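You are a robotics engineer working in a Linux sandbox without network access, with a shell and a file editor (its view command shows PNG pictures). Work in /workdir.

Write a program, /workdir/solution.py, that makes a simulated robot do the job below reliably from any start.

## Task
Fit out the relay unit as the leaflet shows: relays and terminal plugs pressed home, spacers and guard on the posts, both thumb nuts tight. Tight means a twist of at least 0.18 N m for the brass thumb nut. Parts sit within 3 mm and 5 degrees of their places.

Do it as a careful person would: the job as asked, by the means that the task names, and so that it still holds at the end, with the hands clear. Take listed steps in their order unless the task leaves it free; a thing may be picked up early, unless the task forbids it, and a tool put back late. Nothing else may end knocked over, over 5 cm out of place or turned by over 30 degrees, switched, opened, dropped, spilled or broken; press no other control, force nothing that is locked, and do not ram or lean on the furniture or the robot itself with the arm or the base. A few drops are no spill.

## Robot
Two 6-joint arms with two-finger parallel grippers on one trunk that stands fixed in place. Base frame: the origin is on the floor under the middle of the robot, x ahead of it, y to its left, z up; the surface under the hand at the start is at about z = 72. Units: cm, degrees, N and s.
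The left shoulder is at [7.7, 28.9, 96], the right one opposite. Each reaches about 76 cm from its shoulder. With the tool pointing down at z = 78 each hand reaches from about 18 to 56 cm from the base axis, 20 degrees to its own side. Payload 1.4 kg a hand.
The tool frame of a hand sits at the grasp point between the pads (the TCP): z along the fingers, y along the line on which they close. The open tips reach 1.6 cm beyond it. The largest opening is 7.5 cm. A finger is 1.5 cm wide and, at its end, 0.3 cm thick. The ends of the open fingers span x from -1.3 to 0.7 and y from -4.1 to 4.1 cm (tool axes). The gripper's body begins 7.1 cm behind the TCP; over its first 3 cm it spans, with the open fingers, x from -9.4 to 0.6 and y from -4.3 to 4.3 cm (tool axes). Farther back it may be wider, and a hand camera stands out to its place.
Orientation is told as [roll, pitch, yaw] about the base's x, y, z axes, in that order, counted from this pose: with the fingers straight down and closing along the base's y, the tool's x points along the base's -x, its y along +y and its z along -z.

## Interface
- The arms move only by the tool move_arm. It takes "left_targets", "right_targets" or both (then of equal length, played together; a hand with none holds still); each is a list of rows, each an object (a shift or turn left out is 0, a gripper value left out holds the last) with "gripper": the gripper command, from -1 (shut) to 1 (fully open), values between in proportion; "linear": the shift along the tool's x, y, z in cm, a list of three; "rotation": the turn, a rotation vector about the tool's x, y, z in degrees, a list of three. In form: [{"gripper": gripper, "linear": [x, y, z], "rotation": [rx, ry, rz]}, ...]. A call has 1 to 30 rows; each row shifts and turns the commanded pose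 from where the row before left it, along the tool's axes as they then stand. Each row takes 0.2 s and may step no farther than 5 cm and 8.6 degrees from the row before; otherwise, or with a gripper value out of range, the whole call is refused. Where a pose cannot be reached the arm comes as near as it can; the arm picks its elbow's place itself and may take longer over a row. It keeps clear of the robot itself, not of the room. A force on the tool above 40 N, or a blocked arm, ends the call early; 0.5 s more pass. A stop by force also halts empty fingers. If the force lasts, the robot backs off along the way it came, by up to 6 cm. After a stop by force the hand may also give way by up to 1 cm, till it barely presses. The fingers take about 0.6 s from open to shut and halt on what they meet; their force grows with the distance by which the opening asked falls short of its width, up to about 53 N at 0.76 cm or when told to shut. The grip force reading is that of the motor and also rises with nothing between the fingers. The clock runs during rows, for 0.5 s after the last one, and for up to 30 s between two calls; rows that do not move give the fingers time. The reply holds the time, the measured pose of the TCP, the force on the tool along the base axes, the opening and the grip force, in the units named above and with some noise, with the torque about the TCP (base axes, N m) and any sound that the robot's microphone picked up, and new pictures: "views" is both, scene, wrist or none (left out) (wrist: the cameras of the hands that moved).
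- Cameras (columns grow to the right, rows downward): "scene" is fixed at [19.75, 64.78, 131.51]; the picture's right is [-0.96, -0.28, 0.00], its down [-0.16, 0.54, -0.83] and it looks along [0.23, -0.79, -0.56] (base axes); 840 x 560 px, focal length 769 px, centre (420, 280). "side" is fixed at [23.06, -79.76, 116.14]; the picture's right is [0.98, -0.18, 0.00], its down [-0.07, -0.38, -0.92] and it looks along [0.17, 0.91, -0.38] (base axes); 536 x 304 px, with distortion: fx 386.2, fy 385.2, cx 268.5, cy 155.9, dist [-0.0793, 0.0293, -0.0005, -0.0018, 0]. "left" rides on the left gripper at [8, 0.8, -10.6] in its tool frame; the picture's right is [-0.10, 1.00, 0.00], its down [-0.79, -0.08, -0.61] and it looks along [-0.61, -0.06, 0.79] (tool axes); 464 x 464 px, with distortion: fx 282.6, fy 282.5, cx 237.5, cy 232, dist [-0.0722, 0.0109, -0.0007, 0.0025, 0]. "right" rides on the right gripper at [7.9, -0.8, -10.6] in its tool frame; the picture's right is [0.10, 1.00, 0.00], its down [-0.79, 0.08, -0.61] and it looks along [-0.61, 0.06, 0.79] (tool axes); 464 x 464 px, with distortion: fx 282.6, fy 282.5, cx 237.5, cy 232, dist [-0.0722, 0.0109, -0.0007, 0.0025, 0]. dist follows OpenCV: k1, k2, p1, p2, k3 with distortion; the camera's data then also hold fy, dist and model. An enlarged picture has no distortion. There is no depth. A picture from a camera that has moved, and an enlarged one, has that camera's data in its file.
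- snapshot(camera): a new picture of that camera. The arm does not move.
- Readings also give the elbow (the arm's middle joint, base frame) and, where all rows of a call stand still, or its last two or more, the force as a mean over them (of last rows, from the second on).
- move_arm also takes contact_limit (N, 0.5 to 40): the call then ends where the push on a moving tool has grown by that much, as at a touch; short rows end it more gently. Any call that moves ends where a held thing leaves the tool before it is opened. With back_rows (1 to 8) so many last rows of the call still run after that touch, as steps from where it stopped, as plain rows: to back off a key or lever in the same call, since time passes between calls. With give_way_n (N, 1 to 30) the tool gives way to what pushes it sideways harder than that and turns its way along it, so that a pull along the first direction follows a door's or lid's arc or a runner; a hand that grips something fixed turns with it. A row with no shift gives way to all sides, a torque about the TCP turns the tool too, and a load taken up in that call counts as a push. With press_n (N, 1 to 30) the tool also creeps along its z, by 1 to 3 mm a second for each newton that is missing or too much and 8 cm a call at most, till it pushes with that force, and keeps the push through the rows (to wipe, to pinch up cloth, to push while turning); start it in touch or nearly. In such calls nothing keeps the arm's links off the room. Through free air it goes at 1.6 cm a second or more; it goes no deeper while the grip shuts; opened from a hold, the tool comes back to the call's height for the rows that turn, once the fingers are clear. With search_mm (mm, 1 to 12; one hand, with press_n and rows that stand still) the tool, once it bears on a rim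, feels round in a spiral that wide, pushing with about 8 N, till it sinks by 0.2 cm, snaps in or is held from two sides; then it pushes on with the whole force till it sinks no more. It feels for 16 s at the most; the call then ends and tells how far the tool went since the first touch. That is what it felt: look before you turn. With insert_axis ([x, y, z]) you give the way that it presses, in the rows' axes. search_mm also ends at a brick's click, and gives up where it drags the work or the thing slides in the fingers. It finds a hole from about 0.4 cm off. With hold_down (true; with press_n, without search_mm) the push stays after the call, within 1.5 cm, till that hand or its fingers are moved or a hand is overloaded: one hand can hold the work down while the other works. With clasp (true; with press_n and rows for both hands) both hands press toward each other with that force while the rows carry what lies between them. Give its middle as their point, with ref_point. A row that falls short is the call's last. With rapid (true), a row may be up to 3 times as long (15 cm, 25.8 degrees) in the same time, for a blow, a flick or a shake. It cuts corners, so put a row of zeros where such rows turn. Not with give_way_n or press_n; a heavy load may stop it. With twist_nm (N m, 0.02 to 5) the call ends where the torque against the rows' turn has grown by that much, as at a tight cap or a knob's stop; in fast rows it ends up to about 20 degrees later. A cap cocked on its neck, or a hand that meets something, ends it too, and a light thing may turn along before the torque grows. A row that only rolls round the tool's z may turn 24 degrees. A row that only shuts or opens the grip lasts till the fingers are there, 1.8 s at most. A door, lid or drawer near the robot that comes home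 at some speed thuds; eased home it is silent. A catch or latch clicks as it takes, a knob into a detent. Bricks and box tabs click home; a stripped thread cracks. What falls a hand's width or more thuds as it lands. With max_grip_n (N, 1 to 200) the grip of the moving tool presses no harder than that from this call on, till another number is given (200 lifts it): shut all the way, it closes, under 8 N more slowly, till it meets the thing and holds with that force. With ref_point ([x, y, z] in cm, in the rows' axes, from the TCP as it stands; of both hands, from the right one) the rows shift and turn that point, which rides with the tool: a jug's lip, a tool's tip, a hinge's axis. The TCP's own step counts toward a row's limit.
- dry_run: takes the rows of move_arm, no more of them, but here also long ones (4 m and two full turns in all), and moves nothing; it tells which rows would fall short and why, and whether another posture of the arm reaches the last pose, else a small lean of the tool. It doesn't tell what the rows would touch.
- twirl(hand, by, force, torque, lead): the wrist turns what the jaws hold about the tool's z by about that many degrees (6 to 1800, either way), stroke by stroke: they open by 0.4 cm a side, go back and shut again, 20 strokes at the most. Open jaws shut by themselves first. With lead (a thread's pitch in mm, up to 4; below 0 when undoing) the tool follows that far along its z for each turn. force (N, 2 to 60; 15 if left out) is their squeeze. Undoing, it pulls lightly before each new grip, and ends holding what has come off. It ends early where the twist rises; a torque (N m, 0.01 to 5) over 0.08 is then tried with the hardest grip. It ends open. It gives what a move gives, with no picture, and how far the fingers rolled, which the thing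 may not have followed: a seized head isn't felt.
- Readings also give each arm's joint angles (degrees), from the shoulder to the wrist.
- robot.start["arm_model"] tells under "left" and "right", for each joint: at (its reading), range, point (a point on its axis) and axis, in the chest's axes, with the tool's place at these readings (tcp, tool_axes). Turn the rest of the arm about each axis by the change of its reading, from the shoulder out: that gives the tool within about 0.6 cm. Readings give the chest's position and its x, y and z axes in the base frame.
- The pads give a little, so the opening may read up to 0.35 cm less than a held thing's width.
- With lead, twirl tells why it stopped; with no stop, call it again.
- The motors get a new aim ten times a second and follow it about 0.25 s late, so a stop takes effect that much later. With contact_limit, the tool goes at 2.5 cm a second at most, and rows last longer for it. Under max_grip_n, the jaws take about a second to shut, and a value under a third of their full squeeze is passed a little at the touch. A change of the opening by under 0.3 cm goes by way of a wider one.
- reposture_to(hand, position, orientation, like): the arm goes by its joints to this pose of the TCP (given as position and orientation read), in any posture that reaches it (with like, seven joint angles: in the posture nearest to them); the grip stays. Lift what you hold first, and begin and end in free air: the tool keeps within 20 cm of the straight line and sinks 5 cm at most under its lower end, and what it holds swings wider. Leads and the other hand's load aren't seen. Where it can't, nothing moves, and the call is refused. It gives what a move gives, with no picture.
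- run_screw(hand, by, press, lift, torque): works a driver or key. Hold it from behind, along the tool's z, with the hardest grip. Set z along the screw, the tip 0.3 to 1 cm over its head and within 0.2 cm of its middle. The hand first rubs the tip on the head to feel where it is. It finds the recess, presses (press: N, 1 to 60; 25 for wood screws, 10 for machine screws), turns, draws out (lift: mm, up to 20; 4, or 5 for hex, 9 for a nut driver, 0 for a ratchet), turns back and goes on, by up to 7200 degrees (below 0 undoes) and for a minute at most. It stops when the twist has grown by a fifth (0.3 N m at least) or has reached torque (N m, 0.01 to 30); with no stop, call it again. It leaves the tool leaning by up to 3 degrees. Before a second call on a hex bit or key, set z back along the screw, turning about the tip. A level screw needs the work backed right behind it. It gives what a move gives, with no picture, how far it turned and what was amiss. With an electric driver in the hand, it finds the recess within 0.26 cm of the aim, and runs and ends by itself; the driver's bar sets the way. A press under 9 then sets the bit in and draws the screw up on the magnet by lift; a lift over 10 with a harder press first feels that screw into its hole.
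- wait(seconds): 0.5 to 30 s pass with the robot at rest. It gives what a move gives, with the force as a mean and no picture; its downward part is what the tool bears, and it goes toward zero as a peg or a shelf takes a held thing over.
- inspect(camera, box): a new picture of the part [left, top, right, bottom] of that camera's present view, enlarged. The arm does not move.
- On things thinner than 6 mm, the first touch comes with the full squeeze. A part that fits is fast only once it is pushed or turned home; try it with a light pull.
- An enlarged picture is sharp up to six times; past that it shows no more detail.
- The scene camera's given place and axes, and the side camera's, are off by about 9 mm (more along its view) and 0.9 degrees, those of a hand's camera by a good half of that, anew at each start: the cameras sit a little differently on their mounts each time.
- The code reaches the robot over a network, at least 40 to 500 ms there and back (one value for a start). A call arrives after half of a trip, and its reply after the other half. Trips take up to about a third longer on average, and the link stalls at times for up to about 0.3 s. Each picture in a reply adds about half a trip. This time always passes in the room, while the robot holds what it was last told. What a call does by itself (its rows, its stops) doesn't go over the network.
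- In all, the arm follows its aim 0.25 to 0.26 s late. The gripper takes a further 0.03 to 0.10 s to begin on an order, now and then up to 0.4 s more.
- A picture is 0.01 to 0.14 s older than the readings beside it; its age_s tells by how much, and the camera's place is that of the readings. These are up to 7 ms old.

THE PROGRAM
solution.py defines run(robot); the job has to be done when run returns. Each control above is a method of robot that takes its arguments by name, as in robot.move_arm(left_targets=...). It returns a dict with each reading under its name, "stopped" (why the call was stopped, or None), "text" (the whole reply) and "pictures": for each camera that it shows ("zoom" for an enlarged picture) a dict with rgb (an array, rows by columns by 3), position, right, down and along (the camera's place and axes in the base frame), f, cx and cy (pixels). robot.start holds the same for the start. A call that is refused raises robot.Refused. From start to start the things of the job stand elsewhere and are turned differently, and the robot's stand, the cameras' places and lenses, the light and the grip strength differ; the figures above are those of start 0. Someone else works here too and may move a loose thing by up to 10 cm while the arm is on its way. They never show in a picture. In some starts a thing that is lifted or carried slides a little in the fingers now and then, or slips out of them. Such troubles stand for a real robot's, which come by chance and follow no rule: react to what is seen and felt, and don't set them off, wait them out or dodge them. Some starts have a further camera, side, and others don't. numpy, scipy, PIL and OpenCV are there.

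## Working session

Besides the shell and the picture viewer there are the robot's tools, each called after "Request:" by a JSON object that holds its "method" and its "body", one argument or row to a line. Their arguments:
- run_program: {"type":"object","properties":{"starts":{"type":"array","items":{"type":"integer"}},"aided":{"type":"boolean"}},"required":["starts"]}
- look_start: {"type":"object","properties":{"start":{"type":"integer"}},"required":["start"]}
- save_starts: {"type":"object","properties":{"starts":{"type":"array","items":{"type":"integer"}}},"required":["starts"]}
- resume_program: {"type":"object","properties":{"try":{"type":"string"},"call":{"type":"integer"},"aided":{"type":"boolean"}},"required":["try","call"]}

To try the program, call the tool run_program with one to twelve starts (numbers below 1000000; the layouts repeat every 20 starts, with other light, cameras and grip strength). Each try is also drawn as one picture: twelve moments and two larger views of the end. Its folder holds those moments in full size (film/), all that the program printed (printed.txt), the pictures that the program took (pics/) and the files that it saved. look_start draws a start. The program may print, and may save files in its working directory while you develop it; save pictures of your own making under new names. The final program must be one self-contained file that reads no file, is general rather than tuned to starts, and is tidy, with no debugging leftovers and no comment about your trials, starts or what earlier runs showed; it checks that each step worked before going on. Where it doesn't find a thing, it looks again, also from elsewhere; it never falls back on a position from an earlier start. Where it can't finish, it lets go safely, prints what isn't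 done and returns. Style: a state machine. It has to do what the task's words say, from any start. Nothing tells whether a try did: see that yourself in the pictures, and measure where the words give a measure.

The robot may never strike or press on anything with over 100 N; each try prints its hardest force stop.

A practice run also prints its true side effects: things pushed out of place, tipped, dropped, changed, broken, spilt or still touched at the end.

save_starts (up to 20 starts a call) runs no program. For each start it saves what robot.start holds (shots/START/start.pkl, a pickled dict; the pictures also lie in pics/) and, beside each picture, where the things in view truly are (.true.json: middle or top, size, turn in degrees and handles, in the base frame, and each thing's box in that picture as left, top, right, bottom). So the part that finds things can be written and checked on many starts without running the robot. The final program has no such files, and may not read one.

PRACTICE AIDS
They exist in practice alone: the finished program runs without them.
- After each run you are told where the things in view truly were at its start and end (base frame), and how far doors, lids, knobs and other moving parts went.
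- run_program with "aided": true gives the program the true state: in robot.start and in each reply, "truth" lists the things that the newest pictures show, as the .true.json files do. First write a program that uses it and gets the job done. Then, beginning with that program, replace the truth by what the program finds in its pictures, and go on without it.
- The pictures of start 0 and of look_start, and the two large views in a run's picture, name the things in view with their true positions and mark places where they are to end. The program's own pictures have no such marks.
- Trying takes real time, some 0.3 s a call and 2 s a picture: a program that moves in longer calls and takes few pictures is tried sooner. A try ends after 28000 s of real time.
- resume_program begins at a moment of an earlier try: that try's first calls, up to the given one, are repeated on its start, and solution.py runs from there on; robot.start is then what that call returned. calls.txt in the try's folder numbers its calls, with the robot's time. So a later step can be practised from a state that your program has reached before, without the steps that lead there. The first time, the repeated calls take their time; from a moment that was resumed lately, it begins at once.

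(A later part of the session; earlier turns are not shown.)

```bash
cd /workdir; cat src/f_space.py src/g0_kinds.py src/g1_bench.py
```

```text
# ---------------------------------------------------------------- free space

def hand_balls():
    """Balls that fill the hand, as centres in the tool frame, radii, and the side each moves to as it opens."""
    levels = np.array([1.55, 1.15, 0.7, 0.2, -0.4, -1.1, -2.0, -3.0, -4.1, -5.2, -6.5])
    backs = np.interp(-levels, (-1.6, 3.5, 4.6, 5.2), (-0.55, -5.3, -7.0, -9.5))
    outers = np.interp(-levels, (-1.6, 1.1, 4.5, 5.3), (0.27, 0.76, 2.15, 2.4))
    balls = []
    for z, back, outer in zip(levels, backs, outers):
        spacing = np.interp(-z, (-1.6, 1.0, 5.0), (0.4, 0.6, 1.3))
        for x in np.linspace(back, 0.58, int((0.58 - back) / spacing) + 2):
            for y in np.linspace(0, outer, int(outer / spacing + 1.4)) if z < 0.5 else (outer - 0.05,):
                balls += [(x, side * y, z, np.interp(-z, (-1.0, 2.0, 5.0), (0.03, 0.15, 0.45)), side) for side in (-1, 1)]
    balls += [(x, y, -7.3, 1.0, 0) for x in np.linspace(-9, 0, 6) for y in np.linspace(-4, 4, 6)]
    balls += [(x, y, -12.4, 1.6 if x > 7 else 0.8, 0) for x in (2, 4, 6, 8.2) for y in (-1.2, 1.2)]
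    balls += [(x, y, z, 1.0, 0) for x, y, _ in circle(-4.4, 0, 0, 3, 8) for z in (-11, -15)]
    balls = np.array(balls)
    return balls[:, :3], balls[:, 3], balls[:, 4]


HAND_CENTRES, HAND_RADII, HAND_SIDES = hand_balls()


def hand_points(opening):
    return HAND_CENTRES + np.outer(HAND_SIDES, EY) * opening / 2


def box_corners(x0, x1, y0, y1, z0, z1):
    return np.r_[rectangle(x0, x1, y0, y1, z0), rectangle(x0, x1, y0, y1, z1)]


class Space:
    """Distances to whatever stands on the table, and to the leaflet."""

    CELL = 0.15
    LOW = np.array([-27.0, -39.0, TABLE_Z])
    SIZE = np.array([320, 480, 84])

    def __init__(self, solids, leaflet):
        self.from_work = inverse(leaflet)
        levels = np.zeros(self.SIZE[:2], np.uint8)
        for corners in sorted(solids, key=lambda corners: corners[:, 2].max()):
            cells = (corners - self.LOW) / self.CELL
            outline = cv2.convexHull(np.round(cells[:, 1::-1] * 16).astype(np.int32))
            cv2.fillConvexPoly(levels, outline, round(max(cells[:, 2].max(), 0)), shift=4)
        self.heights = levels * self.CELL + TABLE_Z
        self.squares = np.full(np.roll(self.SIZE, 1), 255, np.uint8)
        done = 0
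        for top in np.unique(levels):
            flat = cv2.distanceTransform((levels < top).astype(np.uint8), cv2.DIST_L2, 5)
            flat = np.minimum(np.maximum(flat - 0.3, 0) ** 2, 255).astype(np.uint8)
            for z in range(done, min(int(top) + 16, self.SIZE[2])):
                cv2.min(self.squares[z], cv2.add(flat, max(z - int(top), 0) ** 2), self.squares[z])
            done = int(top) + 1

    def cells(self, points):
        return np.moveaxis(np.clip((points - self.LOW) / self.CELL + 0.5, 0, self.SIZE - 1).astype(int), -1, 0)

    def ground(self, points):
        x, y, _ = self.cells(points)
        return self.heights[x, y]

    def from_leaflet(self, points):
        x, y, z = np.moveaxis(apply(self.from_work, points), -1, 0)
        run, _, rise = unit(LEAFLET_TOP)
        return np.maximum(np.maximum(run * z - rise * x, abs(y) - LEAFLET_WIDTH / 2), z - LEAFLET_TOP[2]) - 0.4

    def distance(self, points):
        x, y, z = self.cells(points)
        squares = self.squares[z, x, y]
        return np.minimum(np.where(squares == 255, 9, np.sqrt(squares.astype(np.float32)) * self.CELL),
                          self.from_leaflet(points))

    def clearance(self, arm, tools, opening, every=1):
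        """The least gap between the hand and anything else, for each tool pose."""
        points = apply(tools, hand_points(opening)[::every])
        trunk = np.maximum(points[..., 0] + arm.calibration.origin[0] - 18.5, abs(points[..., 1]) - 45)
        _, joints, axes = arm.kinematics.chain(arm.calibration.joints(tools))
        motor = joints[..., 4, :] + 7 * axes[..., 4, :] - arm.calibration.origin
        return np.minimum((np.minimum(self.distance(points), trunk) - HAND_RADII[::every]).min(-1),
                          self.from_leaflet(motor) - 3.5)


# ------------------------------------------------------------ kinds of parts

PINCH = np.array([-0.2, 0.0, 0.9])


class Kind:
    """A kind of part: its looks, its seats on the unit, the ways to hold it and the ways it can lie.

    A part is let down onto its seat; it first meets the unit when it is still `entry` above it.
    """

    def __init__(self, name, shape, colour, seats, entry, axes, heights, rests, symmetries=(np.eye(3),)):
        self.name, self.shape, self.colour, self.entry = name, shape, colour, entry
        self.seats = [shift(*seat) for seat in seats]
        self.snaps = entry < 1
        self.symmetries = self.turned(np.array(symmetries))
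        self.hull = shape.corners[ConvexHull(shape.corners).vertices]
        self.rests = pose(np.array(rests))
        self.rests[:, :2, 3] = -(self.rests[:, :2, :3] @ shape.centre)
        self.rests[:, 2, 3] = -apply(self.rests, self.hull)[..., 2].min(1)
        self.grasps, self.widths, self.grasp_costs = self.list_grasps(axes, heights)

    def turned(self, R):
        """Turns of the part about its centre, in its own frame."""
        return pose(R, self.shape.centre - R @ self.shape.centre)

    def lying(self, step):
        """The ways to lie on level ground at the origin, at yaws that many degrees apart."""
        return np.concatenate([turn(EZ, yaw) @ self.rests for yaw in range(0, 360, step)])

    def gap(self, A, B):
        """Distance and angle between two poses of the part, but for what symmetry makes the same."""
        centre = self.shape.centre
        if len(self.symmetries) > 2:
            angle = angle_between(A[:3, 2], (B @ self.symmetries)[:, :3, 2]).min()
        else:
            angle = gap(A, B @ self.symmetries)[1].min()
        return norm(apply(A, centre) - apply(B, centre)), angle

    def list_grasps(self, axes, heights):
        """Tool poses in the part's frame that close along one of the axes, from all directions round it."""
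        grasps, widths, costs = [], [], []
        for axis in axes:
            along = rotation(np.outer(np.arange(0, 360, 10), axis)) @ (EX if abs(axis[2]) > 0.5 else EZ)
            R = np.stack([np.cross(axis, along), axis + 0 * along, along], -1)
            for rank, height in enumerate(heights):
                centre = self.shape.centre if abs(axis[2]) > 0.5 else EZ * height
                for back in (0, 0.3, 0.6):
                    grasps.append(pose(R, centre - R @ (PINCH + EZ * back)))
                    widths += [np.ptp(self.hull @ axis)] * len(R)
                    costs += [0.15 * rank + 2 * back ** 2] * len(R)
        return np.concatenate(grasps), np.array(widths), np.array(costs)


class Part:
    """One part: where it was last seen, and its seat in the unit's frame once it is fitted."""

    def __init__(self, kind, T):
        self.kind, self.T, self.seat = kind, T, None

    @property
    def centre(self):
        return apply(self.T, self.kind.shape.centre)

    @property
    def corners(self):
        return apply(self.T, self.kind.hull)


def list_kinds():
    """The kinds in the order in which the leaflet fits them."""
    over = rotation(EX * 180)
    faces = [np.eye(3), rotation(EY * 90), over, rotation(EY * -90), rotation(EX * 90), rotation(EX * -90)]
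    flat, radial = [EX, -EX, EY, -EY], list(rotation(np.outer(np.arange(0, 360, 30), EZ)) @ EY)
    any_yaw = rotation(np.outer(np.arange(0, 360, 15), EZ))

    def on_posts(z):
        return [(POST_X, y, z) for y in POST_YS], POST_Z - z

    sockets = [(SOCKET_X, y, SOCKET_Z) for y in SOCKET_YS]
    kinds = [Kind('relay', relay_shape(), 'yellow', sockets, 0.7, flat, (2.5, 2.0), faces)]
    kinds += [Kind(colour + ' plug', plug_shape(colour), colour, [(HEADER_X, y, 0)], HEADER_Z, flat + [EZ, -EZ], (1.2,), faces)
              for colour, (y, _) in HEADERS.items()]
    return kinds + [
        Kind('spacer', spacer_shape(), 'pale', *on_posts(0), radial, (3.9, 1.0), faces[:2], np.r_[any_yaw, any_yaw @ over]),
        Kind('guard', guard_shape(), 'metal', [(POST_X, 0, SPACER_HEIGHT)], POST_Z - SPACER_HEIGHT, flat[:2], (-0.1,),
             faces[:1], any_yaw[::12]),
        Kind('nut', nut_shape(), 'brass', *on_posts(SPACER_HEIGHT + GUARD_THICKNESS), radial, (0.95,), faces[:3], any_yaw)]


# ----------------------------------------------------------------- the bench

class Bench:
    """The arms and what is known of the things on the table."""

    POSTS = [box_corners(POST_X - 0.3, POST_X + 0.3, y - 0.3, y + 0.3, 0, POST_Z) for y in POST_YS]
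    PEGS = [box_corners(0.7, 1.3, y - 0.3, y + 0.3, BOARD_Z, 1.5) for y in (11.45, 16.45)]
    GUARD_RESTS = [box_corners(-14.8, -7.8, y - 0.45, y + 0.45, BOARD_Z, 0.15) for y in (-13.5, -20.5)]

    def __init__(self, robot):
        self.robot = robot
        self.arms = [Arm(robot, 'right'), Arm(robot, 'left')]
        self.kinds = list_kinds()
        self.fixture, self.unit, self.panel = unit_shape(board=True), unit_shape(), leaflet_shape()
        self.place, self.leaflet = np.eye(4), shift(7, -3, TABLE_Z)
        self.parts = []
        self.active = None

    def space(self, without=None):
        solids = [box_corners(*BOARD, TABLE_Z, BOARD_Z)] + self.PEGS + self.GUARD_RESTS
        solids += [apply(self.place, corners) for corners in [corners for corners, _ in self.unit.solids] + self.POSTS]
        return Space(solids + [part.corners for part in self.parts if part is not without], self.leaflet)

    def obstruct(self, view, without=None, unit_too=True):
        """Marks in a picture what the known things hide."""
        view.obstruct(self.panel, self.leaflet)
        if unit_too:
            view.obstruct(self.unit, self.place)
        for part in self.parts:
            if part is not without:
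                view.obstruct(part.kind.shape, part.T)
        return view

    def move_unit(self, place):
        """Notes that the unit has slid on the board, with all that is fitted to it."""
        self.place = pose(p=place[:3, 3] * (1, 1, 0)) @ turn(EZ, rotation_vector(place)[2])
        for part in self.parts:
            if part.seat is not None:
                part.T = self.place @ part.seat

    # -- moving about

    def park(self, arm):
        rest = arm.kinematics.joints(tool_pose((27, 43 * arm.sign, 100), -arm.sign * 5))
        if abs(arm.q - rest).max() > 3:
            self.travel(arm, arm.calibration.tool(rest), arm.OPEN)
        if self.active is arm:
            self.active = None

    def use(self, arm):
        """Only one arm is over the table at a time."""
        if self.active not in (arm, None):
            self.park(self.active)
        self.active = arm

    def travel(self, arm, goal, opening=None, load=None, space=None):
        """Takes the tool to a pose in free air, over everything on the way. A load is given as points in the tool frame."""
        space = space or self.space()
        start, end = arm.goal, arm.calibration.joints(goal)
        best = None
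        for lift in (0, 3, 6, 10, 15, 22):
            raised = [np.clip(q + np.array([0, lift, 0, lift, 0, 0]), arm.kinematics.low, arm.kinematics.high - 2)
                      for q in (start, end)]
            stops = [start] + raised * (lift > 0) + [end]
            path = np.concatenate([arm.joint_way(a, b, 1.0) for a, b in zip(stops, stops[1:])])
            tools = arm.calibration.tool(path)
            room = space.clearance(arm, tools, max(arm.width, opening or 0))
            if load is not None:
                room = np.minimum(room, space.distance(apply(tools, load)).min(-1))
            away = np.minimum(*(norm(tools[:, :3, 3] - T[:3, 3]) for T in (arm.tool, goal)))
            margin = (room - np.minimum(0.1 + 0.25 * away, 2.0)).min()
            if best is None or margin > best[0] + 0.05:
                best = margin, stops
            if margin > 0:
                break
        path = np.concatenate([arm.joint_way(a, b) for a, b in zip(best[1], best[1][1:])])
        path = np.r_[path[:-1], np.linspace(np.r_[[start], path][-2], end, 4)[1:]]
        if not arm.follow(path, opening, 0.8):
            raise Setback('the %s arm was held up on its way' % arm.side)

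    def viewpoint(self, arm, point, distance, yaw=None, lean=0.0, space=None):
        """A reachable tool pose that has the point in the clear part of the picture, and how far it is off the wish."""
        space = space or self.space()
        outward = point + arm.calibration.origin - arm.kinematics.base
        bearing = np.arctan2(outward[1], outward[0]) / RAD
        wished = bearing / 2 if yaw is None else yaw
        yaws, leans, far = (a.ravel() for a in np.meshgrid(bearing + np.arange(-105, 106, 15.0), np.arange(-20, 46, 5.0),
                                                           distance * np.array([1, 0.85, 1.2])))
        tools = pose(rotation(np.outer(yaws, EZ)) @ rotation(np.outer(leans, -EY)) @ POINTING_DOWN)
        sight = apply(arm.calibration.mount, np.outer(far, unit((0, -0.27, 1))))
        tools[:, :3, 3] = point - (tools[:, :3, :3] @ sight[..., None])[..., 0]
        cost = abs((yaws - wished + 180) % 360 - 180) / 30 + abs(leans - lean) / 10 + abs(far / distance - 1) * 6
        order = np.argsort(cost)
        order = order[arm.reach(tools[order]) > 4][:150]
        if len(order):
            order = order[space.clearance(arm, tools[order], arm.OPEN, 3) > 1.8]
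        return (tools[order[0]], cost[order[0]]) if len(order) else (None, np.inf)

    # -- finding the unit

    def sight_unit(self, arm, view, start=None):
        """Fits the unit in a picture and improves the arm's calibration with it."""
        twists = arm.calibration.doubt(arm.q)
        if start is None:
            fit = refit(self.fixture, [view], np.eye(4), twists)
        else:
            fit = Fit(self.fixture, [view], start, np.eye(4), twists, (12, 8, 5, 3, 2.5))
        if fit.support < 0.45 or fit.match < 0.4 or fit.seen < 60:
            return None
        view.T = inverse(fit.T) @ view.T
        arm.calibration.add(arm.q, view.T, fit.information)
        return fit

    def search_unit(self, arm, view):
        """Finds the unit in a picture without knowing where it stands."""
        grid = pose(p=[(x, y, 0) for x in np.arange(-15, 16, 1.5) for y in np.arange(-18, 19, 1.5)])
        starts = grid[np.argsort(-colour_match(self.fixture, [view], grid, 500)[0])[:4]]
        twists = [spread(T, view.T[:3, 3], np.eye(3), (1.5, 1.5, 1.0), (2.5, 2.5, 3)) for T in starts]
        poses, merits = anneal(self.fixture, [view], starts, twists, 9, 90, 600)
        return self.sight_unit(arm, view, poses[merits.argmax()])

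    def calibrate(self, arm):
        """Looks at the unit from above and from close by. Returns the pictures from above."""
        self.use(arm)
        for x, y, z, yaw in ((39, 10, 95, -15), (34, 0, 98, -20), (42, 20, 92, -45), (34, 20, 98, 0)):
            arm.follow(arm.joint_way(arm.goal, arm.kinematics.joints(tool_pose((x, y * arm.sign, z), yaw * arm.sign))), arm.OPEN)
            view = arm.look()
            if self.search_unit(arm, view):
                break
        else:
            return None
        views = [view]
        for x, y, distance, yaw, lean in ((-11, 6, 32, -20, -5), (-9, 17, 32, 0, -5), (3, 15, 30, -10, 5), (0, 0, 22, -60, 10),
                                          (0, 0, 19, 0, 30), (0, 0, 22, 30, 20)):
            tool, _ = self.viewpoint(arm, np.array([x, y * arm.sign, 0.0]), distance, yaw * arm.sign, lean)
            if tool is not None:
                self.travel(arm, tool)
                views.append(arm.look())
                self.sight_unit(arm, views[-1])
        return views if arm.find_mount(views) else None

    def find_leaflet(self, views):
        grid = pose(p=[(x, y, TABLE_Z) for x in np.arange(7, 15, 0.7) for y in np.arange(-12, 6, 0.7)])
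        grid = np.concatenate([grid @ turn(EZ, yaw) for yaw in (-3, -1, 1, 3)])
        explained, covered = colour_match(self.panel, views, grid)
        start = grid[(explained / (covered + 0.1 * covered.mean())).argmax()]
        fit = Fit(self.panel, views, start, start, np.diag([0.6, 0.6, 0.02, 0.1, 0.3, 2.5]), (9, 6, 4, 3))
        if fit.support > 0.4:
            self.leaflet = fit.T
        say('leaflet', untwist(fit.T), 'sup %.2f match %.2f' % (fit.support, fit.match))
        return fit.support > 0.4
```

```bash
cd /workdir; cat src/g2_finder.py src/h_plan.py src/i_hands.py
```

```text
# ------------------------------------------------------------- finding parts

class Finder:
    """Finds the loose parts in pictures from above, and tells from close by how one of them lies."""

    CELL = 0.3
    ORDER = ('metal', 'yellow', 'orange', 'green', 'blue', 'brass', 'pale')
    CUBE = Rotation.create_group('O').as_matrix()

    def __init__(self, bench):
        self.bench = bench
        self.mistakes = []

    def peaks(self, kind, views, space):
        """Places on the ground over which the pictures agree on the kind's colour."""
        x0, x1, y0, y1 = TABLE
        grid = np.stack(np.meshgrid(np.arange(x0, x1, self.CELL), np.arange(y0, y1, self.CELL), 0.0), -1)[:, :, 0]
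        grid[..., 2] = space.ground(grid)
        points = grid + EZ * (1.5 if kind.name in ('relay', 'guard') else 0.8)
        total = count = 0.0
        for view in views:
            u, seen = view.shows(apply(inverse(view.T), points), 1)
            u = (u * 0.5).astype(int)
            total, count = total + seen * np.maximum(view.mask(kind.colour)[u[..., 1], u[..., 0]], 0), count + seen
        blur = 2.0 if kind.name == 'guard' else 0.35
        evidence = cv2.GaussianBlur((total / (count + 0.5)).astype(np.float32), (0, 0), blur / self.CELL)
        top = (evidence == cv2.dilate(evidence, np.ones((9, 9)))) & (evidence > 0.15)
        return grid[top][np.argsort(-evidence[top])]

    def guess(self, kind, views, ground, count, tilt):
        """The pose near a place on the ground whose colours match best."""
        shape = kind.shape
        starts = pose(p=ground) @ kind.lying(30)
        if kind.name == 'guard':
            starts = np.concatenate([shift(z=BOARD_Z + z - ground[2]) @ starts for z in (0, 1.2)])
        starts = starts[np.argsort(-colour_match(shape, views, starts, 200)[0])[:count]]
        loose = max(0.5, shape.radius / 4)
        twists = [spread(T, apply(T, shape.centre), np.eye(3), (loose, loose, 0.25), (tilt, tilt, 15)) for T in starts]
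        poses, merits = anneal(shape, views, starts, twists, 7, 50, 200)
        return poses[merits.argmax()]

    def spot(self, kind, views, ground):
        """A part near a place, and how likely it is to be one."""
        centre = ground + EZ
        views = [view for view in views if view.shows(apply(inverse(view.T), centre))[1]] or views
        views = sorted(views, key=lambda view: norm(view.T[:3, 3] - centre))[-6:]
        part = Part(kind, self.guess(kind, views, ground, 6, 6))
        explained, covered = colour_match(kind.shape, views, part.T)
        on_unit = (abs(apply(inverse(self.bench.place), part.centre)[:2]) < (4.8, 8)).all()
        mistaken = sum(other.kind is kind and norm(other.centre - part.centre) < 1.5 for other in self.mistakes)
        return explained / max(covered, 1e-9) - 0.3 * on_unit - 0.2 * mistaken, part

    def list_parts(self, views):
        """Replaces what is known of the loose parts by what these pictures show."""
        bench = self.bench
        bench.parts = [part for part in bench.parts if part.seat is not None]
        space = bench.space()
        for view in views:
            bench.obstruct(view).keep_to_table()
        for kind in sorted(bench.kinds, key=lambda kind: self.ORDER.index(kind.colour)):
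            missing = len(kind.seats) - sum(part.kind is kind for part in bench.parts)
            places = self.peaks(kind, views, space)[:missing * 2 + 2] if missing else []
            found = sorted((self.spot(kind, views, place) for place in places), key=lambda pair: -pair[0])
            say('spots', kind.name, ' '.join('%.2f %s' % (merit, part.centre.round(1)) for merit, part in found))
            for merit, part in found:
                if missing and merit > 0 and all(norm(part.centre - other.centre) > 1.5 for other in bench.parts):
                    missing -= 1
                    bench.parts.append(part)
                    for view in views:
                        view.obstruct(kind.shape, part.T)

    def survey(self, round_number=0):
        """Looks over the whole table with both arms, from other angles in each round."""
        bench, views = self.bench, []
        turned = (0, 35, -35)[round_number % 3]
        for arm in sorted(bench.arms, key=lambda arm: arm is not bench.active):
            bench.use(arm)
            space = bench.space()
            for x, y, yaw, lean in ((-13, 4, -30, -5), (-12, 19, 10, -5), (1, 15, 0, 0), (10, 22, -40, 5), (4, 4, -20, 0)):
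                point = np.array([x, y * arm.sign - 3, -1.0])
                tool, _ = bench.viewpoint(arm, point, 30, (yaw + turned) * arm.sign, lean, space)
                if tool is not None:
                    bench.travel(arm, tool, arm.OPEN, space=space)
                    views.append(arm.look())
        return views

    def fuse(self, shape, views, T):
        """Fits a pose in each picture alone, since the cameras are not placed exactly, and averages the fits."""
        centre = apply(T, shape.centre)
        twists = spread(T, centre, np.eye(3), [0.2] * 3, [4] * 3)
        slack = spread(T, centre, np.eye(3), [0.08] * 3, [0.4] * 3)
        fits = [refit(shape, [view], T, twists, 5, 50) for view in views]
        weights = [np.linalg.inv(np.linalg.inv(fit.information + 1e-4 * np.eye(6)) + slack @ slack.T) * fit.support ** 2
                   for fit in fits]
        pull = sum(W @ untwist(inverse(T) @ fit.T) for W, fit in zip(weights, fits))
        T = T @ twist(np.linalg.solve(sum(weights) + np.linalg.inv(twists @ twists.T), pull))
        seen = sum(fit.seen for fit in fits) + 1e-9
        return T, sum(fit.support * fit.seen for fit in fits) / seen, sum(fit.explained for fit in fits)

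    def identify(self, part, views, space):
        """How a part lies: its pose, how well that fits, and by how much it beats the poses that look alike."""
        kind, shape = part.kind, part.kind.shape
        T = self.guess(kind, views, np.r_[part.centre[:2], space.ground(part.centre)], 14, 12)
        starts = []
        for other in [part.T, *(T @ kind.turned(self.CUBE))]:
            if len(starts) < 2 or all(kind.gap(other, start)[1] > 30 for start in starts[1:]):
                starts.append(other)
        twists = [spread(T, apply(T, shape.centre), np.eye(3), [0.3] * 3, [8] * 3) for T in starts]
        poses, merits = anneal(shape, views, starts, twists, 7, 50, 300)
        order = np.argsort(-merits)[:8]
        fits = [self.fuse(shape, views, T) for T in poses[order[merits[order] >= merits.max() - 0.3 * abs(merits.max())]]]
        covered = max(colour_match(shape, views, poses[order[0]])[1], 1e-9)
        ranked = sorted(((support + explained / covered, support, T) for T, support, explained in fits), key=lambda f: -f[0])
        merit, support, T = ranked[0]
        rival = max([other for other, _, pose_ in ranked if kind.gap(T, pose_)[1] > 40], default=0.0)
        return T, support, merit - support, merit - rival

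    def settle(self, kind, T, space):
        """Levels a pose that is all but lying on level ground."""
        centre = apply(T, kind.shape.centre)
        if len(kind.symmetries) > 2 and angle_between(T[:3, 2], EZ * T[2, 2]) > 6:
            T = T @ turn(EZ, np.arctan2(-T[2, 1], -T[2, 0]) / RAD)
        for rest in kind.rests:
            up = T[:3, :3] @ rest[2, :3]
            level = pose(p=centre) @ pose(swing(up, EZ)) @ pose(p=-centre) @ T
            ground = space.ground(centre)
            ground = min((TABLE_Z, BOARD_Z), key=lambda z: abs(z - ground))
            height = apply(level, kind.hull)[:, 2].min() - ground
            if angle_between(up, EZ) < 5 and abs(height) < 0.3:
                return shift(z=-height) @ level
        return T

    def examine(self, part):
        """Looks at a part from several sides till its pose is clear. Tells whether it is there."""
        bench, kind = self.bench, part.kind
        space, ground = bench.space(), bench.space(part)
        side = part.centre[1] + bench.arms[0].calibration.origin[1]
        arm = bench.active if bench.active and side * bench.active.sign > -6 else bench.arms[int(side > 0)]
        bench.use(arm)
        outward = part.centre + arm.calibration.origin - arm.kinematics.base
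        bearing = np.arctan2(outward[1], outward[0]) / RAD
        views, found = [], False
        for yaw, lean in ((-40, 15), (40, 15), (100, 25), (-100, 25), (0, -15)):
            tool, _ = bench.viewpoint(arm, part.centre, 18 + 1.2 * kind.shape.radius, bearing + yaw * arm.sign, lean, space)
            if tool is None:
                continue
            bench.travel(arm, tool, arm.OPEN, space=space)
            views.append(bench.obstruct(arm.look(part.centre, kind.shape.radius + 1.6), part))
            if len(views) > 1:
                T, support, match, lead = self.identify(part, views, ground)
                found = support > 0.45 and match > 0.35
                say('examine', kind.name, [v.n for v in views], untwist(T), 'sup %.2f match %.2f lead %.2f' % (support, match, lead))
                if found:
                    part.T = self.settle(kind, T, ground)
                if (found and lead > 0.1) or (not found and (match < 0.2 or len(views) > 2)):
                    break
        if not found:
            self.mistakes.append(part)
        return found


# ------------------------------------------------------------------ planning

class Planner:
    """Chooses the arm and the grasp for a part, and the put-downs that turn it till it can be fitted."""

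    GAP = 0.9
    LIFT = 3.0
    PUT_DOWN = 4.0

    def __init__(self, bench, part, seats):
        self.bench, self.part, self.kind = bench, part, part.kind
        self.space = bench.space(part)
        self.seats = np.concatenate([seat @ self.kind.symmetries for seat in seats])
        self.stations = self.values = None

    def cost(self, arm, poses, grasps, widths, lift=LIFT, seating=False):
        """How awkward it is to hold the part at each pose with each grasp."""
        down = -np.einsum('pj,gj->pg', poses[:, 2, :3], grasps[:, :3, 2])
        level = abs(np.einsum('pj,gj->pg', poses[:, 2, :3], grasps[:, :3, 1]))
        p, g = np.nonzero((down > 0.45) & (level < 0.7))
        tools = poses[p] @ grasps[g]
        room = np.minimum(arm.reach(tools), arm.reach(shift(z=lift) @ tools))
        room[(tools[:, 1, 3] + arm.calibration.origin[1]) * arm.sign < -17] = 0
        p, g, tools, room = (a[room > 2.5] for a in (p, g, tools, room))
        clear = np.zeros(len(p))
        for width in np.unique(widths[g].round(1)):
            same = np.flatnonzero(widths[g].round(1) == width)
            for batch in np.array_split(same, len(same) // 500 + 1):
                clear[batch] = np.minimum(*(self.space.clearance(arm, tools[batch], width + gap) for gap in (0, self.GAP)))
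        lean = np.arcsin(tools[:, 2, 0]) / RAD
        costs = np.full(down.shape, np.inf)
        costs[p, g] = np.where(clear < 0.1, np.inf, 8 / room + 0.05 / (clear ** 2 + 0.01) + 3 * level[p, g] ** 2
                               + (((lean + 25) / 22) ** 2 if seating else ((lean + 10) / 40) ** 2))
        return costs

    def seat_cost(self, arm, grasps, widths):
        return self.cost(arm, self.seats, grasps, widths, self.kind.entry + 1.5, True)

    def spots(self):
        """The clearest places on the board within each arm's easy reach."""
        x0, x1, y0, y1 = BOARD
        grid = np.array([(x, y, BOARD_Z) for x in np.arange(x0 + 3, x1 - 3, 1.0) for y in np.arange(y0 + 3, y1 - 3, 1.0)])
        rings = np.concatenate([circle(0, 0, 0, r, 8 * r) for r in range(1, 8)])
        around = grid[:, None] + rings
        above_board = self.space.ground(around) - BOARD_Z
        distance = np.broadcast_to(norm(rings), above_board.shape)
        free = np.where(above_board > 0.25, distance, 8).min(1)
        reaches = [abs(norm((grid + arm.calibration.origin - arm.kinematics.base)[:, :2]) - 40) for arm in self.bench.arms]
        merits = [free - 0.15 * reach for reach in reaches + [np.maximum(*reaches)]]
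        return np.unique([grid[np.where(free > 2.5, merit, merit - 20).argmax()] for merit in merits], axis=0)

    def explore(self):
        """Finds, for every way to put the part down, the cost of fitting it from there."""
        kind, arms = self.kind, self.bench.arms
        self.stations = np.concatenate([pose(p=spot) @ kind.lying(30) for spot in self.spots()])
        self.holding = np.hstack([self.cost(arm, self.stations, kind.grasps, kind.widths) for arm in arms])
        self.values = np.full(len(self.stations), np.inf)
        for _ in range(3):
            self.values = (self.holding + self.onward()).min(1) + self.PUT_DOWN

    def onward(self):
        """For each arm's grasps, the cost of the rest of the way."""
        if self.values is None:
            return self.direct + np.tile(self.kind.grasp_costs, 2)
        return np.minimum(self.direct, (self.holding + self.values[:, None]).min(0)) + np.tile(self.kind.grasp_costs, 2)

    def first_grasp(self):
        """The arm, the grasp and its width to pick the part up with; None where there is no way."""
        kind, arms = self.kind, self.bench.arms
        self.direct = np.hstack([self.seat_cost(arm, kind.grasps, kind.widths).min(0) for arm in arms])
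        here = np.hstack([self.cost(arm, self.part.T[None], kind.grasps, kind.widths)[0] for arm in arms])
        if (here + self.onward()).min() > here.min() + self.direct.min() + self.PUT_DOWN + 2:
            self.explore()
        total = here + self.onward()
        side, g = divmod(total.argmin(), len(kind.grasps))
        self.total = total.min()
        return (arms[side], kind.grasps[g], kind.widths[g]) if np.isfinite(self.total) else None

    def destination(self, arm, grasp, width):
        """Where to take the part in this grasp, and whether that is a seat."""
        grasps, widths = grasp[None], np.array([width])
        seating = self.seat_cost(arm, grasps, widths)[:, 0]
        if self.values is None and seating.min() > self.direct.min() + self.PUT_DOWN + 4:
            self.explore()
        if self.values is not None:
            parking = self.cost(arm, self.stations, grasps, widths)[:, 0] + self.values
            if parking.min() < seating.min():
                return self.stations[parking.argmin()], False
        return (self.seats[seating.argmin()], True) if np.isfinite(seating.min()) else (None, False)


# ------------------------------------------------------------ handling parts

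class Hold:
    """One arm handling one part, from the grasp to the release."""

    SQUEEZE = 30

    def __init__(self, bench, arm, part, grasp, width):
        self.bench, self.arm, self.part, self.kind, self.grasp, self.width = bench, arm, part, part.kind, grasp, width
        self.space = bench.space(part)
        self.drift = np.eye(4)

    @property
    def pose(self):
        """Where the held part is."""
        return self.drift @ self.arm.tool @ inverse(self.grasp)

    def tool_for(self, T):
        return inverse(self.drift) @ T @ self.grasp

    def lower(self, T, heights, pace=0.25):
        """Comes down over T by stages, each of which makes up for the last one's miss."""
        for height in heights:
            self.arm.move(self.tool_for(shift(z=height) @ T), pace)
            say('   lower %.2f' % height, untwist(inverse(shift(z=height) @ T) @ self.pose))

    def above(self, tool, opening, least):
        """A pose over a tool pose at which the hand is well clear of everything."""
        poses = pose(p=np.outer(least + np.arange(0, 6, 0.5), EZ)) @ tool
        merit = np.minimum(self.space.clearance(self.arm, poses, opening), 0.8) + np.minimum(self.arm.reach(poses) - 2, 0)
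        return poses[merit.argmax()]

    def look(self, point=None, radius=None):
        view = self.arm.look(point, radius)
        for other in self.bench.parts:
            if other is not self.part:
                view.obstruct(other.kind.shape, other.T)
        return view

    def pick(self):
        arm, part, bench = self.arm, self.part, self.bench
        bench.use(arm)
        bench.travel(arm, self.above(part.T @ self.grasp, arm.OPEN, Planner.LIFT), arm.OPEN)
        view = self.look(part.centre, self.kind.shape.radius + 1)
        view.obstruct(bench.fixture, np.eye(4))
        fit = refit(self.kind.shape, [view], part.T, spread(part.T, part.centre, np.eye(3), (0.3, 0.3, 0.12), (1.5, 1.5, 5)))
        say('pick fit', untwist(inverse(part.T) @ fit.T), 'sup %.2f match %.2f' % (fit.support, fit.match), 'pic', view.n)
        part.T = fit.T
        goal = self.tool_for(part.T)
        arm.grip(self.width + Planner.GAP)
        depth = apply(part.T, self.kind.hull)[:, 2].max() - apply(goal, (0, 0, 1.6))[2]
        self.lower(part.T, (depth + 0.5, 0.35, 0))
        say('at grasp', untwist(inverse(goal) @ arm.tool))
        arm.grip(0, max_grip_n=self.SQUEEZE)
        say('closed', arm.width, self.width, arm.reply[arm.side + '_finger_force'])
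        self.grasp = inverse(part.T) @ arm.tool
        inside = inverse(self.grasp)
        centre = apply(inside, self.kind.shape.centre)
        self.grasp = inverse(shift(y=-centre[1]) @ pose(p=centre) @ pose(swing(self.closing(inside), EY)) @ pose(p=-centre) @ inside)
        arm.move(shift(z=Planner.LIFT) @ arm.tool, 0.8)
        self.check()

    def closing(self, inside):
        """The part's axis that the fingers close along, in the tool frame."""
        axes = self.kind.grasps[:, :3, 1] @ inside[:3, :3].T
        return axes[axes[:, 1].argmax()]

    def check(self):
        arm = self.arm
        centre = apply(arm.tool @ inverse(self.grasp), self.kind.shape.centre)
        view = self.look(centre, self.kind.shape.radius + 0.8)
        self.refit([view])

    def refit(self, views):
        tool = views[0].T @ inverse(self.arm.calibration.mount)
        T = tool @ inverse(self.grasp)
        twists = spread(T, apply(tool, PINCH), tool[:3, :3], (0.12, 0.06, 0.12), (0.7, 2.5, 0.7))
        fit = refit(self.kind.shape, views, T, twists)
        say('in hand', untwist(inverse(tool) @ fit.T @ self.grasp), 'sup %.2f match %.2f' % (fit.support, fit.match), 'pic', views[0].n)
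        self.grasp = inverse(fit.T) @ tool
        return fit

    def carry(self, T):
        """Takes the part to a pose just clear of the work."""
        load = apply(inverse(self.grasp), self.kind.hull)
        self.bench.travel(self.arm, self.above(self.tool_for(T), self.width, 1.2), load=load, space=self.space)

    def measure(self, seat):
        """Sees where the unit and the held part are relative to the hand."""
        arm, bench = self.arm, self.bench
        centre = apply(arm.tool @ inverse(self.grasp), self.kind.shape.centre)
        views = [self.look(), self.look(centre - EZ * 0.6, self.kind.shape.radius + 1.2)]
        covers = [view.cover.copy() for view in views]
        for view in views:
            view.obstruct(self.kind.shape, arm.tool @ inverse(self.grasp))
        fit = Fit(bench.unit, views, inverse(self.drift), np.eye(4), arm.calibration.doubt(arm.q) * 1.5, (10, 6, 4, 3, 2.5))
        self.drift = inverse(fit.T)
        say('unit', apply(self.drift, centre) - centre, rotation_vector(self.drift), 'sup %.2f seen %d' % (fit.support, fit.seen))
        for view, cover in zip(views, covers):
            view.T, view.cover = self.drift @ view.T, cover
            view.obstruct(bench.fixture, np.eye(4))
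        self.refit(views[1:])
```

```bash
cd /workdir; cat dev/build.py dev/hook.py dev/dv.py dev/truth.py dev/f1.py dev/show.py dev/exp6.py; ls runs | tail -40; cat shots/5/pics/*scene*.true.json | head -c 3500
```

```text
import glob,sys,os
os.chdir('/workdir')
src=''.join(open(f).read() for f in sorted(glob.glob('src/*.py')))
open('dev/core.py','w').write(src)
if len(sys.argv)>1:
    open('solution.py','w').write(src+''.join('\n\n'+open(f).read() for f in sys.argv[1:] if f!='final'))
import pickle,time,zlib
np.set_printoptions(precision=2,suppress=True,linewidth=220,formatter={'float':lambda x:f'{x:.2f}'})
LOG=open('log.pkl','ab');TXT=open('out.txt','a')
def say(*a): print(*a,file=TXT,flush=True)
def keep(**k): pickle.dump(k,LOG);LOG.flush()
_look=Arm.look;NPIC=[0]
def look(self,point=None,radius=None):
    v=_look(self,point,radius);v.n=NPIC[0];NPIC[0]+=1
    keep(kind='pic',n=v.n,side=self.side,png=cv2.imencode('.png',v.rgb)[1],f=v.f,c=v.c,T=v.T,grey=v.grey,q=self.q,tool=self.tool,width=self.width,point=point,truth=self.reply.get('truth'))
    return v
Arm.look=look
_sight=Bench.sight_unit
def sight(self,arm,view,start=None):
    T0=view.T;t=time.process_time();f=_sight(self,arm,view,start)
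    if f is None: say('pic',view.n,'UNIT NOT SEEN')
    else:
        say('pic',view.n,arm.side,'unit',untwist(f.T),'sup %.2f match %.2f seen %d surprise %.1f'%(f.support,f.match,f.seen,f.surprise),'cpu %.2f'%(time.process_time()-t))
        keep(kind='unit',n=view.n,side=arm.side,q=arm.q,camera=view.T,information=f.information)
    return f
Bench.sight_unit=sight
_mount=Arm.find_mount
def mount_(self,views):
    m=self.calibration.mount;ok=_mount(self,views);say('mount',ok,untwist(inverse(m)@self.calibration.mount),'x',self.calibration.x[:18]);keep(kind='mount',side=self.side,nominal=m,mount=self.calibration.mount);return ok
Arm.find_mount=mount_

def scene(b,arm,point,r=3.5,cam='scene'):
    p=SCENE[cam];T=pose(np.array([p['right'],p['down'],p['along']]).T,p['position'])
    X=apply(inverse(T),point+arm.calibration.origin);u=X[:2]/X[2]*p['f']+(p['cx'],p['cy']);h=r/X[2]*p['f']+18
    z=b.robot.inspect(camera=cam,box=[int(u[0]-h),int(u[1]-h),int(u[0]+h),int(u[1]+h)])['pictures']['zoom']
    keep(kind='scene',n=NPIC[0],png=cv2.imencode('.png',z['rgb'])[1]);say('scene pic',NPIC[0]);NPIC[0]+=1
import re,os
SCENE={}
def st(arm):
    t=' '.join(l for l in arm.reply['text'].split('\n') if not l.startswith(('left_','right_','chest','clock','truth')))
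    t=re.sub(r"(left|right) joints allow[^]]*\]",'',t)
    return f"F {np.array(arm.reply[arm.side+'_ft_force'])} M {np.array(arm.reply[arm.side+'_torque'])} w {arm.width} "+t[:420]
class Counted:
    def __init__(s,robot,n=0): s.r=robot;s.n=n;s.start=robot.start;s.Refused=robot.Refused
    def __getattr__(s,k):
        if k.startswith('__') or k=='r': raise AttributeError(k)
        f=getattr(s.r,k)
        def g(**a):
            s.n+=1;return f(**a)
        return g
    def __getstate__(s): return {'n':s.n}
class Pk(pickle.Pickler):
    def reducer_override(s,o):
        if isinstance(o,type) and o.__name__ in globals() and globals()[o.__name__] is o and o.__module__!='builtins' and not o.__module__.startswith('scipy'): return (eval,('__import__("builtins").SOL[%r]'%o.__name__,))
        return NotImplemented
import builtins;builtins.SOL=globals()
def checkpoint(robot,state,tag):
    with open(f'cp{robot.n}.pkl','wb') as f: Pk(f).dump((robot,state,SCENE,NPIC[0]))
    say('checkpoint',robot.n,tag)
def restore(robot,path):
    c,state,sc,n=pickle.load(open(path,'rb'));c.__init__(robot,c.n);SCENE.update(sc);NPIC[0]=n;return c,state
def begin(robot):
    keep(kind='start',start={k:v for k,v in robot.start.items() if k!='pictures'})
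    SCENE.update({k:{a:x for a,x in p.items() if a!='rgb'} for k,p in robot.start['pictures'].items()});return Counted(robot)

_send=Arm.send
def send_(self,rows,**o):
    g,l=self.goal,self.lead;ok=_send(self,rows,**o);r=self.reply
    keep(kind='move',side=self.side,rows=rows,options=o,goal=g,lead=l,q=self.q,F=r[self.side+'_ft_force'],M=r[self.side+'_torque'],ok=ok,width=self.width,heard=self.heard,clock=r['clock'],ff=r[self.side+'_finger_force'])
    return ok
Arm.send=send_
from core import *
import pickle,time,json,glob
np.set_printoptions(precision=2,suppress=True,linewidth=220,formatter={'float':lambda x:f'{x:.2f}'})
def draw(shape,view,T,im=None,col=(0,0,255),k=1):
    if im is None: im=cv2.resize(view.rgb[:,:,::-1],None,fx=k,fy=k,interpolation=cv2.INTER_CUBIC)
    f=Fit.__new__(Fit);f.T=T;p=f.pair(shape,view,2)
    if p:
        for u in (view.pixels(apply(T,p[0]))+0.5)*k: cv2.rectangle(im,(int(u[0]),int(u[1])),(int(u[0])+1,int(u[1])+1),col,-1)
    return im
def sheet(ims,cols,size,out='/workdir/view/a.png',labels=None):
    ims=[cv2.resize(i,(size,int(size*i.shape[0]/i.shape[1])),interpolation=cv2.INTER_AREA) for i in ims]
    for i,l in zip(ims,labels or []):
        for n,t in enumerate(str(l).split('\n')): cv2.putText(i,t,(2,12+13*n),0,0.42,(0,0,0),3);cv2.putText(i,t,(2,12+13*n),0,0.42,(255,255,255),1)
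    h=max(i.shape[0] for i in ims);ims=[np.pad(i,((0,h-i.shape[0]),(0,0),(0,0))) for i in ims]
    while len(ims)%cols: ims.append(ims[0]*0)
    cv2.imwrite(out,np.vstack([np.hstack(ims[i:i+cols]) for i in range(0,len(ims),cols)]))
def camera_pose(p): return pose(Rotation.from_matrix(np.array([p['right'],p['down'],p['along']]).T).as_matrix(),p['position'])
def read_pose(r,side): return pose(Rotation.from_euler('xyz',r[side+'_orientation'],degrees=True).as_matrix()@POINTING_DOWN,r[side+'_position'])
def load(run):
    out=[]
    with open(f'{run}/log.pkl','rb') as f:
        while True:
            try: out.append(pickle.load(f))
            except EOFError: return out
def view_of(l,T=None):
    v=View(dict(rgb=cv2.imdecode(l['png'],1),f=l['f'],cx=l['c'][0]+.5,cy=l['c'][1]+.5),l['T'] if T is None else T,l['grey']);v.n=l['n'];return v
def truth_things(n):
    import json,glob
    out={}
    for f in glob.glob(f'/workdir/shots/{n%20}/pics/*.true.json'):
        d=json.load(open(f))
        for t in [v for v in d.values() if isinstance(v,list) and v and isinstance(v[0],dict)][0]: out[t['name'],tuple(t['centre'])]=t
    return list(out.values())
KNAME={'yellow relay':'relay','orange terminal plug':'orange plug','green terminal plug':'green plug','blue terminal plug':'blue plug','white spacer':'spacer','relay guard':'guard','brass thumb nut':'nut'}
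def truth_parts(things,kinds):
    U=[t for t in things if t['name']=='relay unit'][0]['centre'];O=np.array([U[0],U[1],73.96]);K={k.name:k for k in kinds};out=[]
    for t in things:
        if t['name'] in KNAME:
            k=K[KNAME[t['name']]];R=rotation(EZ*(t['yaw']+90))@rotation(EY*t['tilt']);c=k.shape.centre
            p=Part(k,pose(R,np.array(t['centre'])-O-R@c));p.tilt=t['tilt'];out.append(p)
    lf=[t for t in things if 'leaflet' in t['name']][0]
    return O,out,pose(p=np.r_[np.array(lf['centre'][:2])-O[:2],TABLE_Z])@turn(EZ,lf['yaw']+90)@shift(x=-6.6)
from dv import *
import core,sys
exec(open('truth.py').read())
core.say=lambda *a: print('   ',*a) if 'v' in sys.argv else None
class R: pass
for run in sorted(glob.glob('../runs/010_*')):
    n=int(run.split('start')[1])
    if any(a.isdigit() for a in sys.argv) and str(n) not in sys.argv: continue
    L=load(run);r=R();r.start=pickle.load(open(f'../shots/{n%20}/start.pkl','rb'));b=Bench(r);O,TP,LF=truth_parts(truth_things(n),b.kinds)
    U={l['n']:l['camera'] for l in L if l['kind']=='unit'};V=[]
    for l in L:
        if l['kind']=='pic' and l['point'] is None:
            v=view_of(l);v.obstruct(finger_shape(7.5),l['tool']);v.T=U.get(l['n'],v.T);V.append(v)
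    t=time.time();ok=b.find_leaflet(V);t1=time.time();f=Finder(b);f.list_parts(V)
    s=f'{n} leaflet {ok} {untwist(inverse(LF)@b.leaflet)[[0,1,5]]} {t1-t:.1f}s {time.time()-t1:.1f}s |'
    for p in TP:
        d=min([norm(q.centre-p.centre) for q in b.parts if q.kind is p.kind],default=99);s+=f' {d:.1f}' if d<1 else f' MISS {p.kind.name} {p.centre} {d:.1f}'
    print(s)
from dv import *
import sys
run=glob.glob('../runs/'+sys.argv[1])[0];want=[]
for a in sys.argv[2].split(','):
    want+=list(range(int(a.split('-')[0]),int(a.split('-')[-1])+1))
P={l['n']:l for l in load(run) if 'png' in l};want=[n for n in want if n in P]
cols=int(sys.argv[3]) if len(sys.argv)>3 else min(4,len(want));size=int(sys.argv[4]) if len(sys.argv)>4 else 400
sheet([cv2.imdecode(P[n]['png'],1)[:,:,::-1].copy() for n in want],cols,size,labels=want)
def run(robot):
    n=int(os.getcwd().split('start')[-1]);robot,(b,kinds)=restore(robot,f'/workdir/runs/014_start{n}/cp164.pkl');k=kinds[-1]
    for a in b.arms: a.goal=a.q
    seat=k.seats[0];p=[p for p in b.parts if p.kind is k][1]
    pl=Planner(b,p,[seat]);g=pl.first_grasp();arm=g[0];S,fin=pl.destination(*g);say('\n====',k.name,arm.side,fin,'width',g[2],'tool at seat',rotation_vector(S@g[1]@pose(POINTING_DOWN)))
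    h=Hold(b,arm,p,g[1],g[2]);h.pick();e=k.entry
    h.carry(shift(z=e+0.5)@S);h.lower(S,[e+1.0]);h.measure(S)
    for i in range(6):
        h.lower(S,[e+.7,e+.45]);h.measure(S);h.lower(S,[e+.25]);arm.move(h.tool_for(shift(z=e-0.9)@S),0.1,trust=0);h.measure(S);d=untwist(inverse(S)@h.pose);say('seen',d,st(arm))
        if d[2]<e-0.35: break
    h.grasp=g[1];z=d[2];lo,hi=-80,70;at=0;total=0
    def arc(a,c,z,step=7.5,**o): return arm.follow(arm.calibration.joints(h.tool_for(S@shift(z=z)@turn(EZ,np.linspace(a,c,int(abs(a-c)/step)+2)[1:]))),**o)
    def see(zoom=True):
        views=[h.look(),h.look(S[:3,3]+EZ,3)];covers=[v.cover.copy() for v in views]
        for v in views: v.obstruct(k.shape,S@shift(z=z))
        fit=refit(b.unit,views,inverse(h.drift),arm.calibration.doubt(arm.q)*2+0);h.drift=inverse(fit.T);v=views[1];v.T=h.drift@v.T;v.cover=covers[1]
        P=S@shift(z=z);f=max((Fit(k.shape,[v],P@turn(EZ,a),P@turn(EZ,a),np.diag([.04,.04,.3,.5,.5,10]),(14,8,4,3,2.5)) for a in(0,10,20)),key=lambda f:f.support)
        say('SEE pic',v.n,'unit',untwist(fit.T),'sup %.2f'%fit.support,'nut',untwist(inverse(S)@f.T),'sup %.2f'%f.support);return (inverse(S)@f.T)[2,3]
    def yaw(): x=inverse(S)@h.pose;return np.arctan2(x[1,0],x[0,0])/RAD
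    for stroke in range(30):
        ok=arc(at,lo,z-(0.25 if stroke<3 else 0.05),trust=0,twist_nm=0.2);total+=at-yaw();at=yaw();say('  turned %.0f at %.0f'%(total,at),untwist(inverse(S@turn(EZ,at))@h.pose),st(arm))
        arm.grip(3.5);arc(at,hi,z,17,rapid=True);at=hi;arc(hi,hi,z);say('  back',untwist(inverse(S@turn(EZ,at))@h.pose));z=see();arm.grip(0,max_grip_n=10);say('  gripped',st(arm))
        if not ok and z<0.12: break
    checkpoint(robot,(b,kinds,h,S,lo,hi),'nut down')
    for force in (10,20,53):
        arm.grip(0,max_grip_n=force);say('grip',force)
        for i in range(14):
            arc(at,at-2,z,0.7,trust=0);at-=2;say('  aim %.0f is %.1f'%(at,yaw()),st(arm))
        arm.grip(3.5);arc(at,hi,z);at=hi;z=see()
    arm.move(shift(z=5)@arm.tool)
002_start0
003_start0
004_start19
005_start10
005_start7
006_start19
006_start7
007_start19
008_start19
009_start6
010_start100
010_start101
010_start103
010_start104
010_start105
010_start107
010_start108
010_start109
010_start110
010_start111
010_start112
010_start114
011_start0
011_start2
012_start19
012_start2
013_start13
013_start2
014_start3
014_start5
014_start6
015_start5
016_start5
{"time_s": 0.0, "things": [{"name": "white spacer", "centre": [37.7, 9.6, 75.3], "size": [1.4, 1.4, 4.9], "yaw": -137.0, "tilt": 0, "foot_top_z": [72.9, 77.8], "box": [400, 331, 409, 362]}, {"name": "white spacer", "centre": [51.7, 25.8, 74.4], "size": [1.4, 1.4, 4.9], "yaw": -150.0, "tilt": 0, "foot_top_z": [72.0, 76.9], "box": [324, 426, 336, 459]}, {"name": "relay guard", "centre": [38.1, -8.8, 74.6], "size": [16.0, 3.8, 1.1], "yaw": -86.0, "tilt": 0, "foot_top_z": [74.1, 75.2], "box": [356, 255, 402, 311]}, {"name": "yellow relay", "centre": [46.0, 26.9, 74.1], "size": [2.1, 2.7, 4.2], "yaw": -44.0, "tilt": 0, "foot_top_z": [72.0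, 76.2], "box": [362, 424, 386, 459]}, {"name": "yellow relay", "centre": [51.5, 21.3, 75.0], "size": [2.1, 2.7, 4.2], "yaw": 72.0, "tilt": 0, "foot_top_z": [72.9, 77.1], "box": [314, 400, 338, 430]}, {"name": "yellow relay", "centre": [57.4, 15.1, 74.1], "size": [2.1, 2.7, 4.2], "yaw": -10.0, "tilt": 0, "foot_top_z": [72.0, 76.2], "box": [270, 380, 288, 412]}, {"name": "orange terminal plug", "centre": [33.8, 9.4, 73.9], "size": [2.1, 1.5, 2.0], "yaw": -179.0, "tilt": 0, "foot_top_z": [72.9, 74.9], "box": [421, 340, 437, 358]}, {"name": "green terminal plug", "centre": [56.6, -11.7, 73.6], "size": [2.9, 1.5, 2.0], "yaw": 17.0, "tilt": 26, "foot_top_z": [72.0, 75.1], "box": [258, 282, 281, 303]}, {"name": "blue terminal plug", "centre": [37.8, 16.7, 73.9], "size": [3.8, 1.5, 2.0], "yaw": 51.0, "tilt": 0, "foot_top_z": [72.9, 74.9], "box": [405, 370, 425, 399]}, {"name": "brass thumb nut", "centre": [45.6, 19.2, 73.5], "size": [2.6, 2.6, 1.3], "yaw": -157.0, "tilt": 0, "foot_top_z": [72.9, 74.2], "box": [357, 397, 375, 414]}, {"name": "brass thumb nut", "centre": [49.0, -11.1, 73.5], "size": [2.6, 2.6, 1.3], "yaw": -85.0, "tilt": 0, "foot_top_z": [72.9, 74.2], "box": [306, 282, 321, 295]}, {"name": "relay unit", "centre": [48.7, 4.7, 76.7], "size": [17.0, 10.6, 7.7], "yaw": -90.0, "tilt": 0, "foot_top_z": [72.9, 80.6], "box": [290, 285, 373, 389]}, {"name": "relay unit leaflet", "centre": [66.9, 2.2, 86.5], "size": [42.0, 13.6, 29.0], "yaw": -90.0, "tilt": 0, "foot_top_z": [72.0, 101.0], "box": [154, 134, 266, 470]}]}
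```

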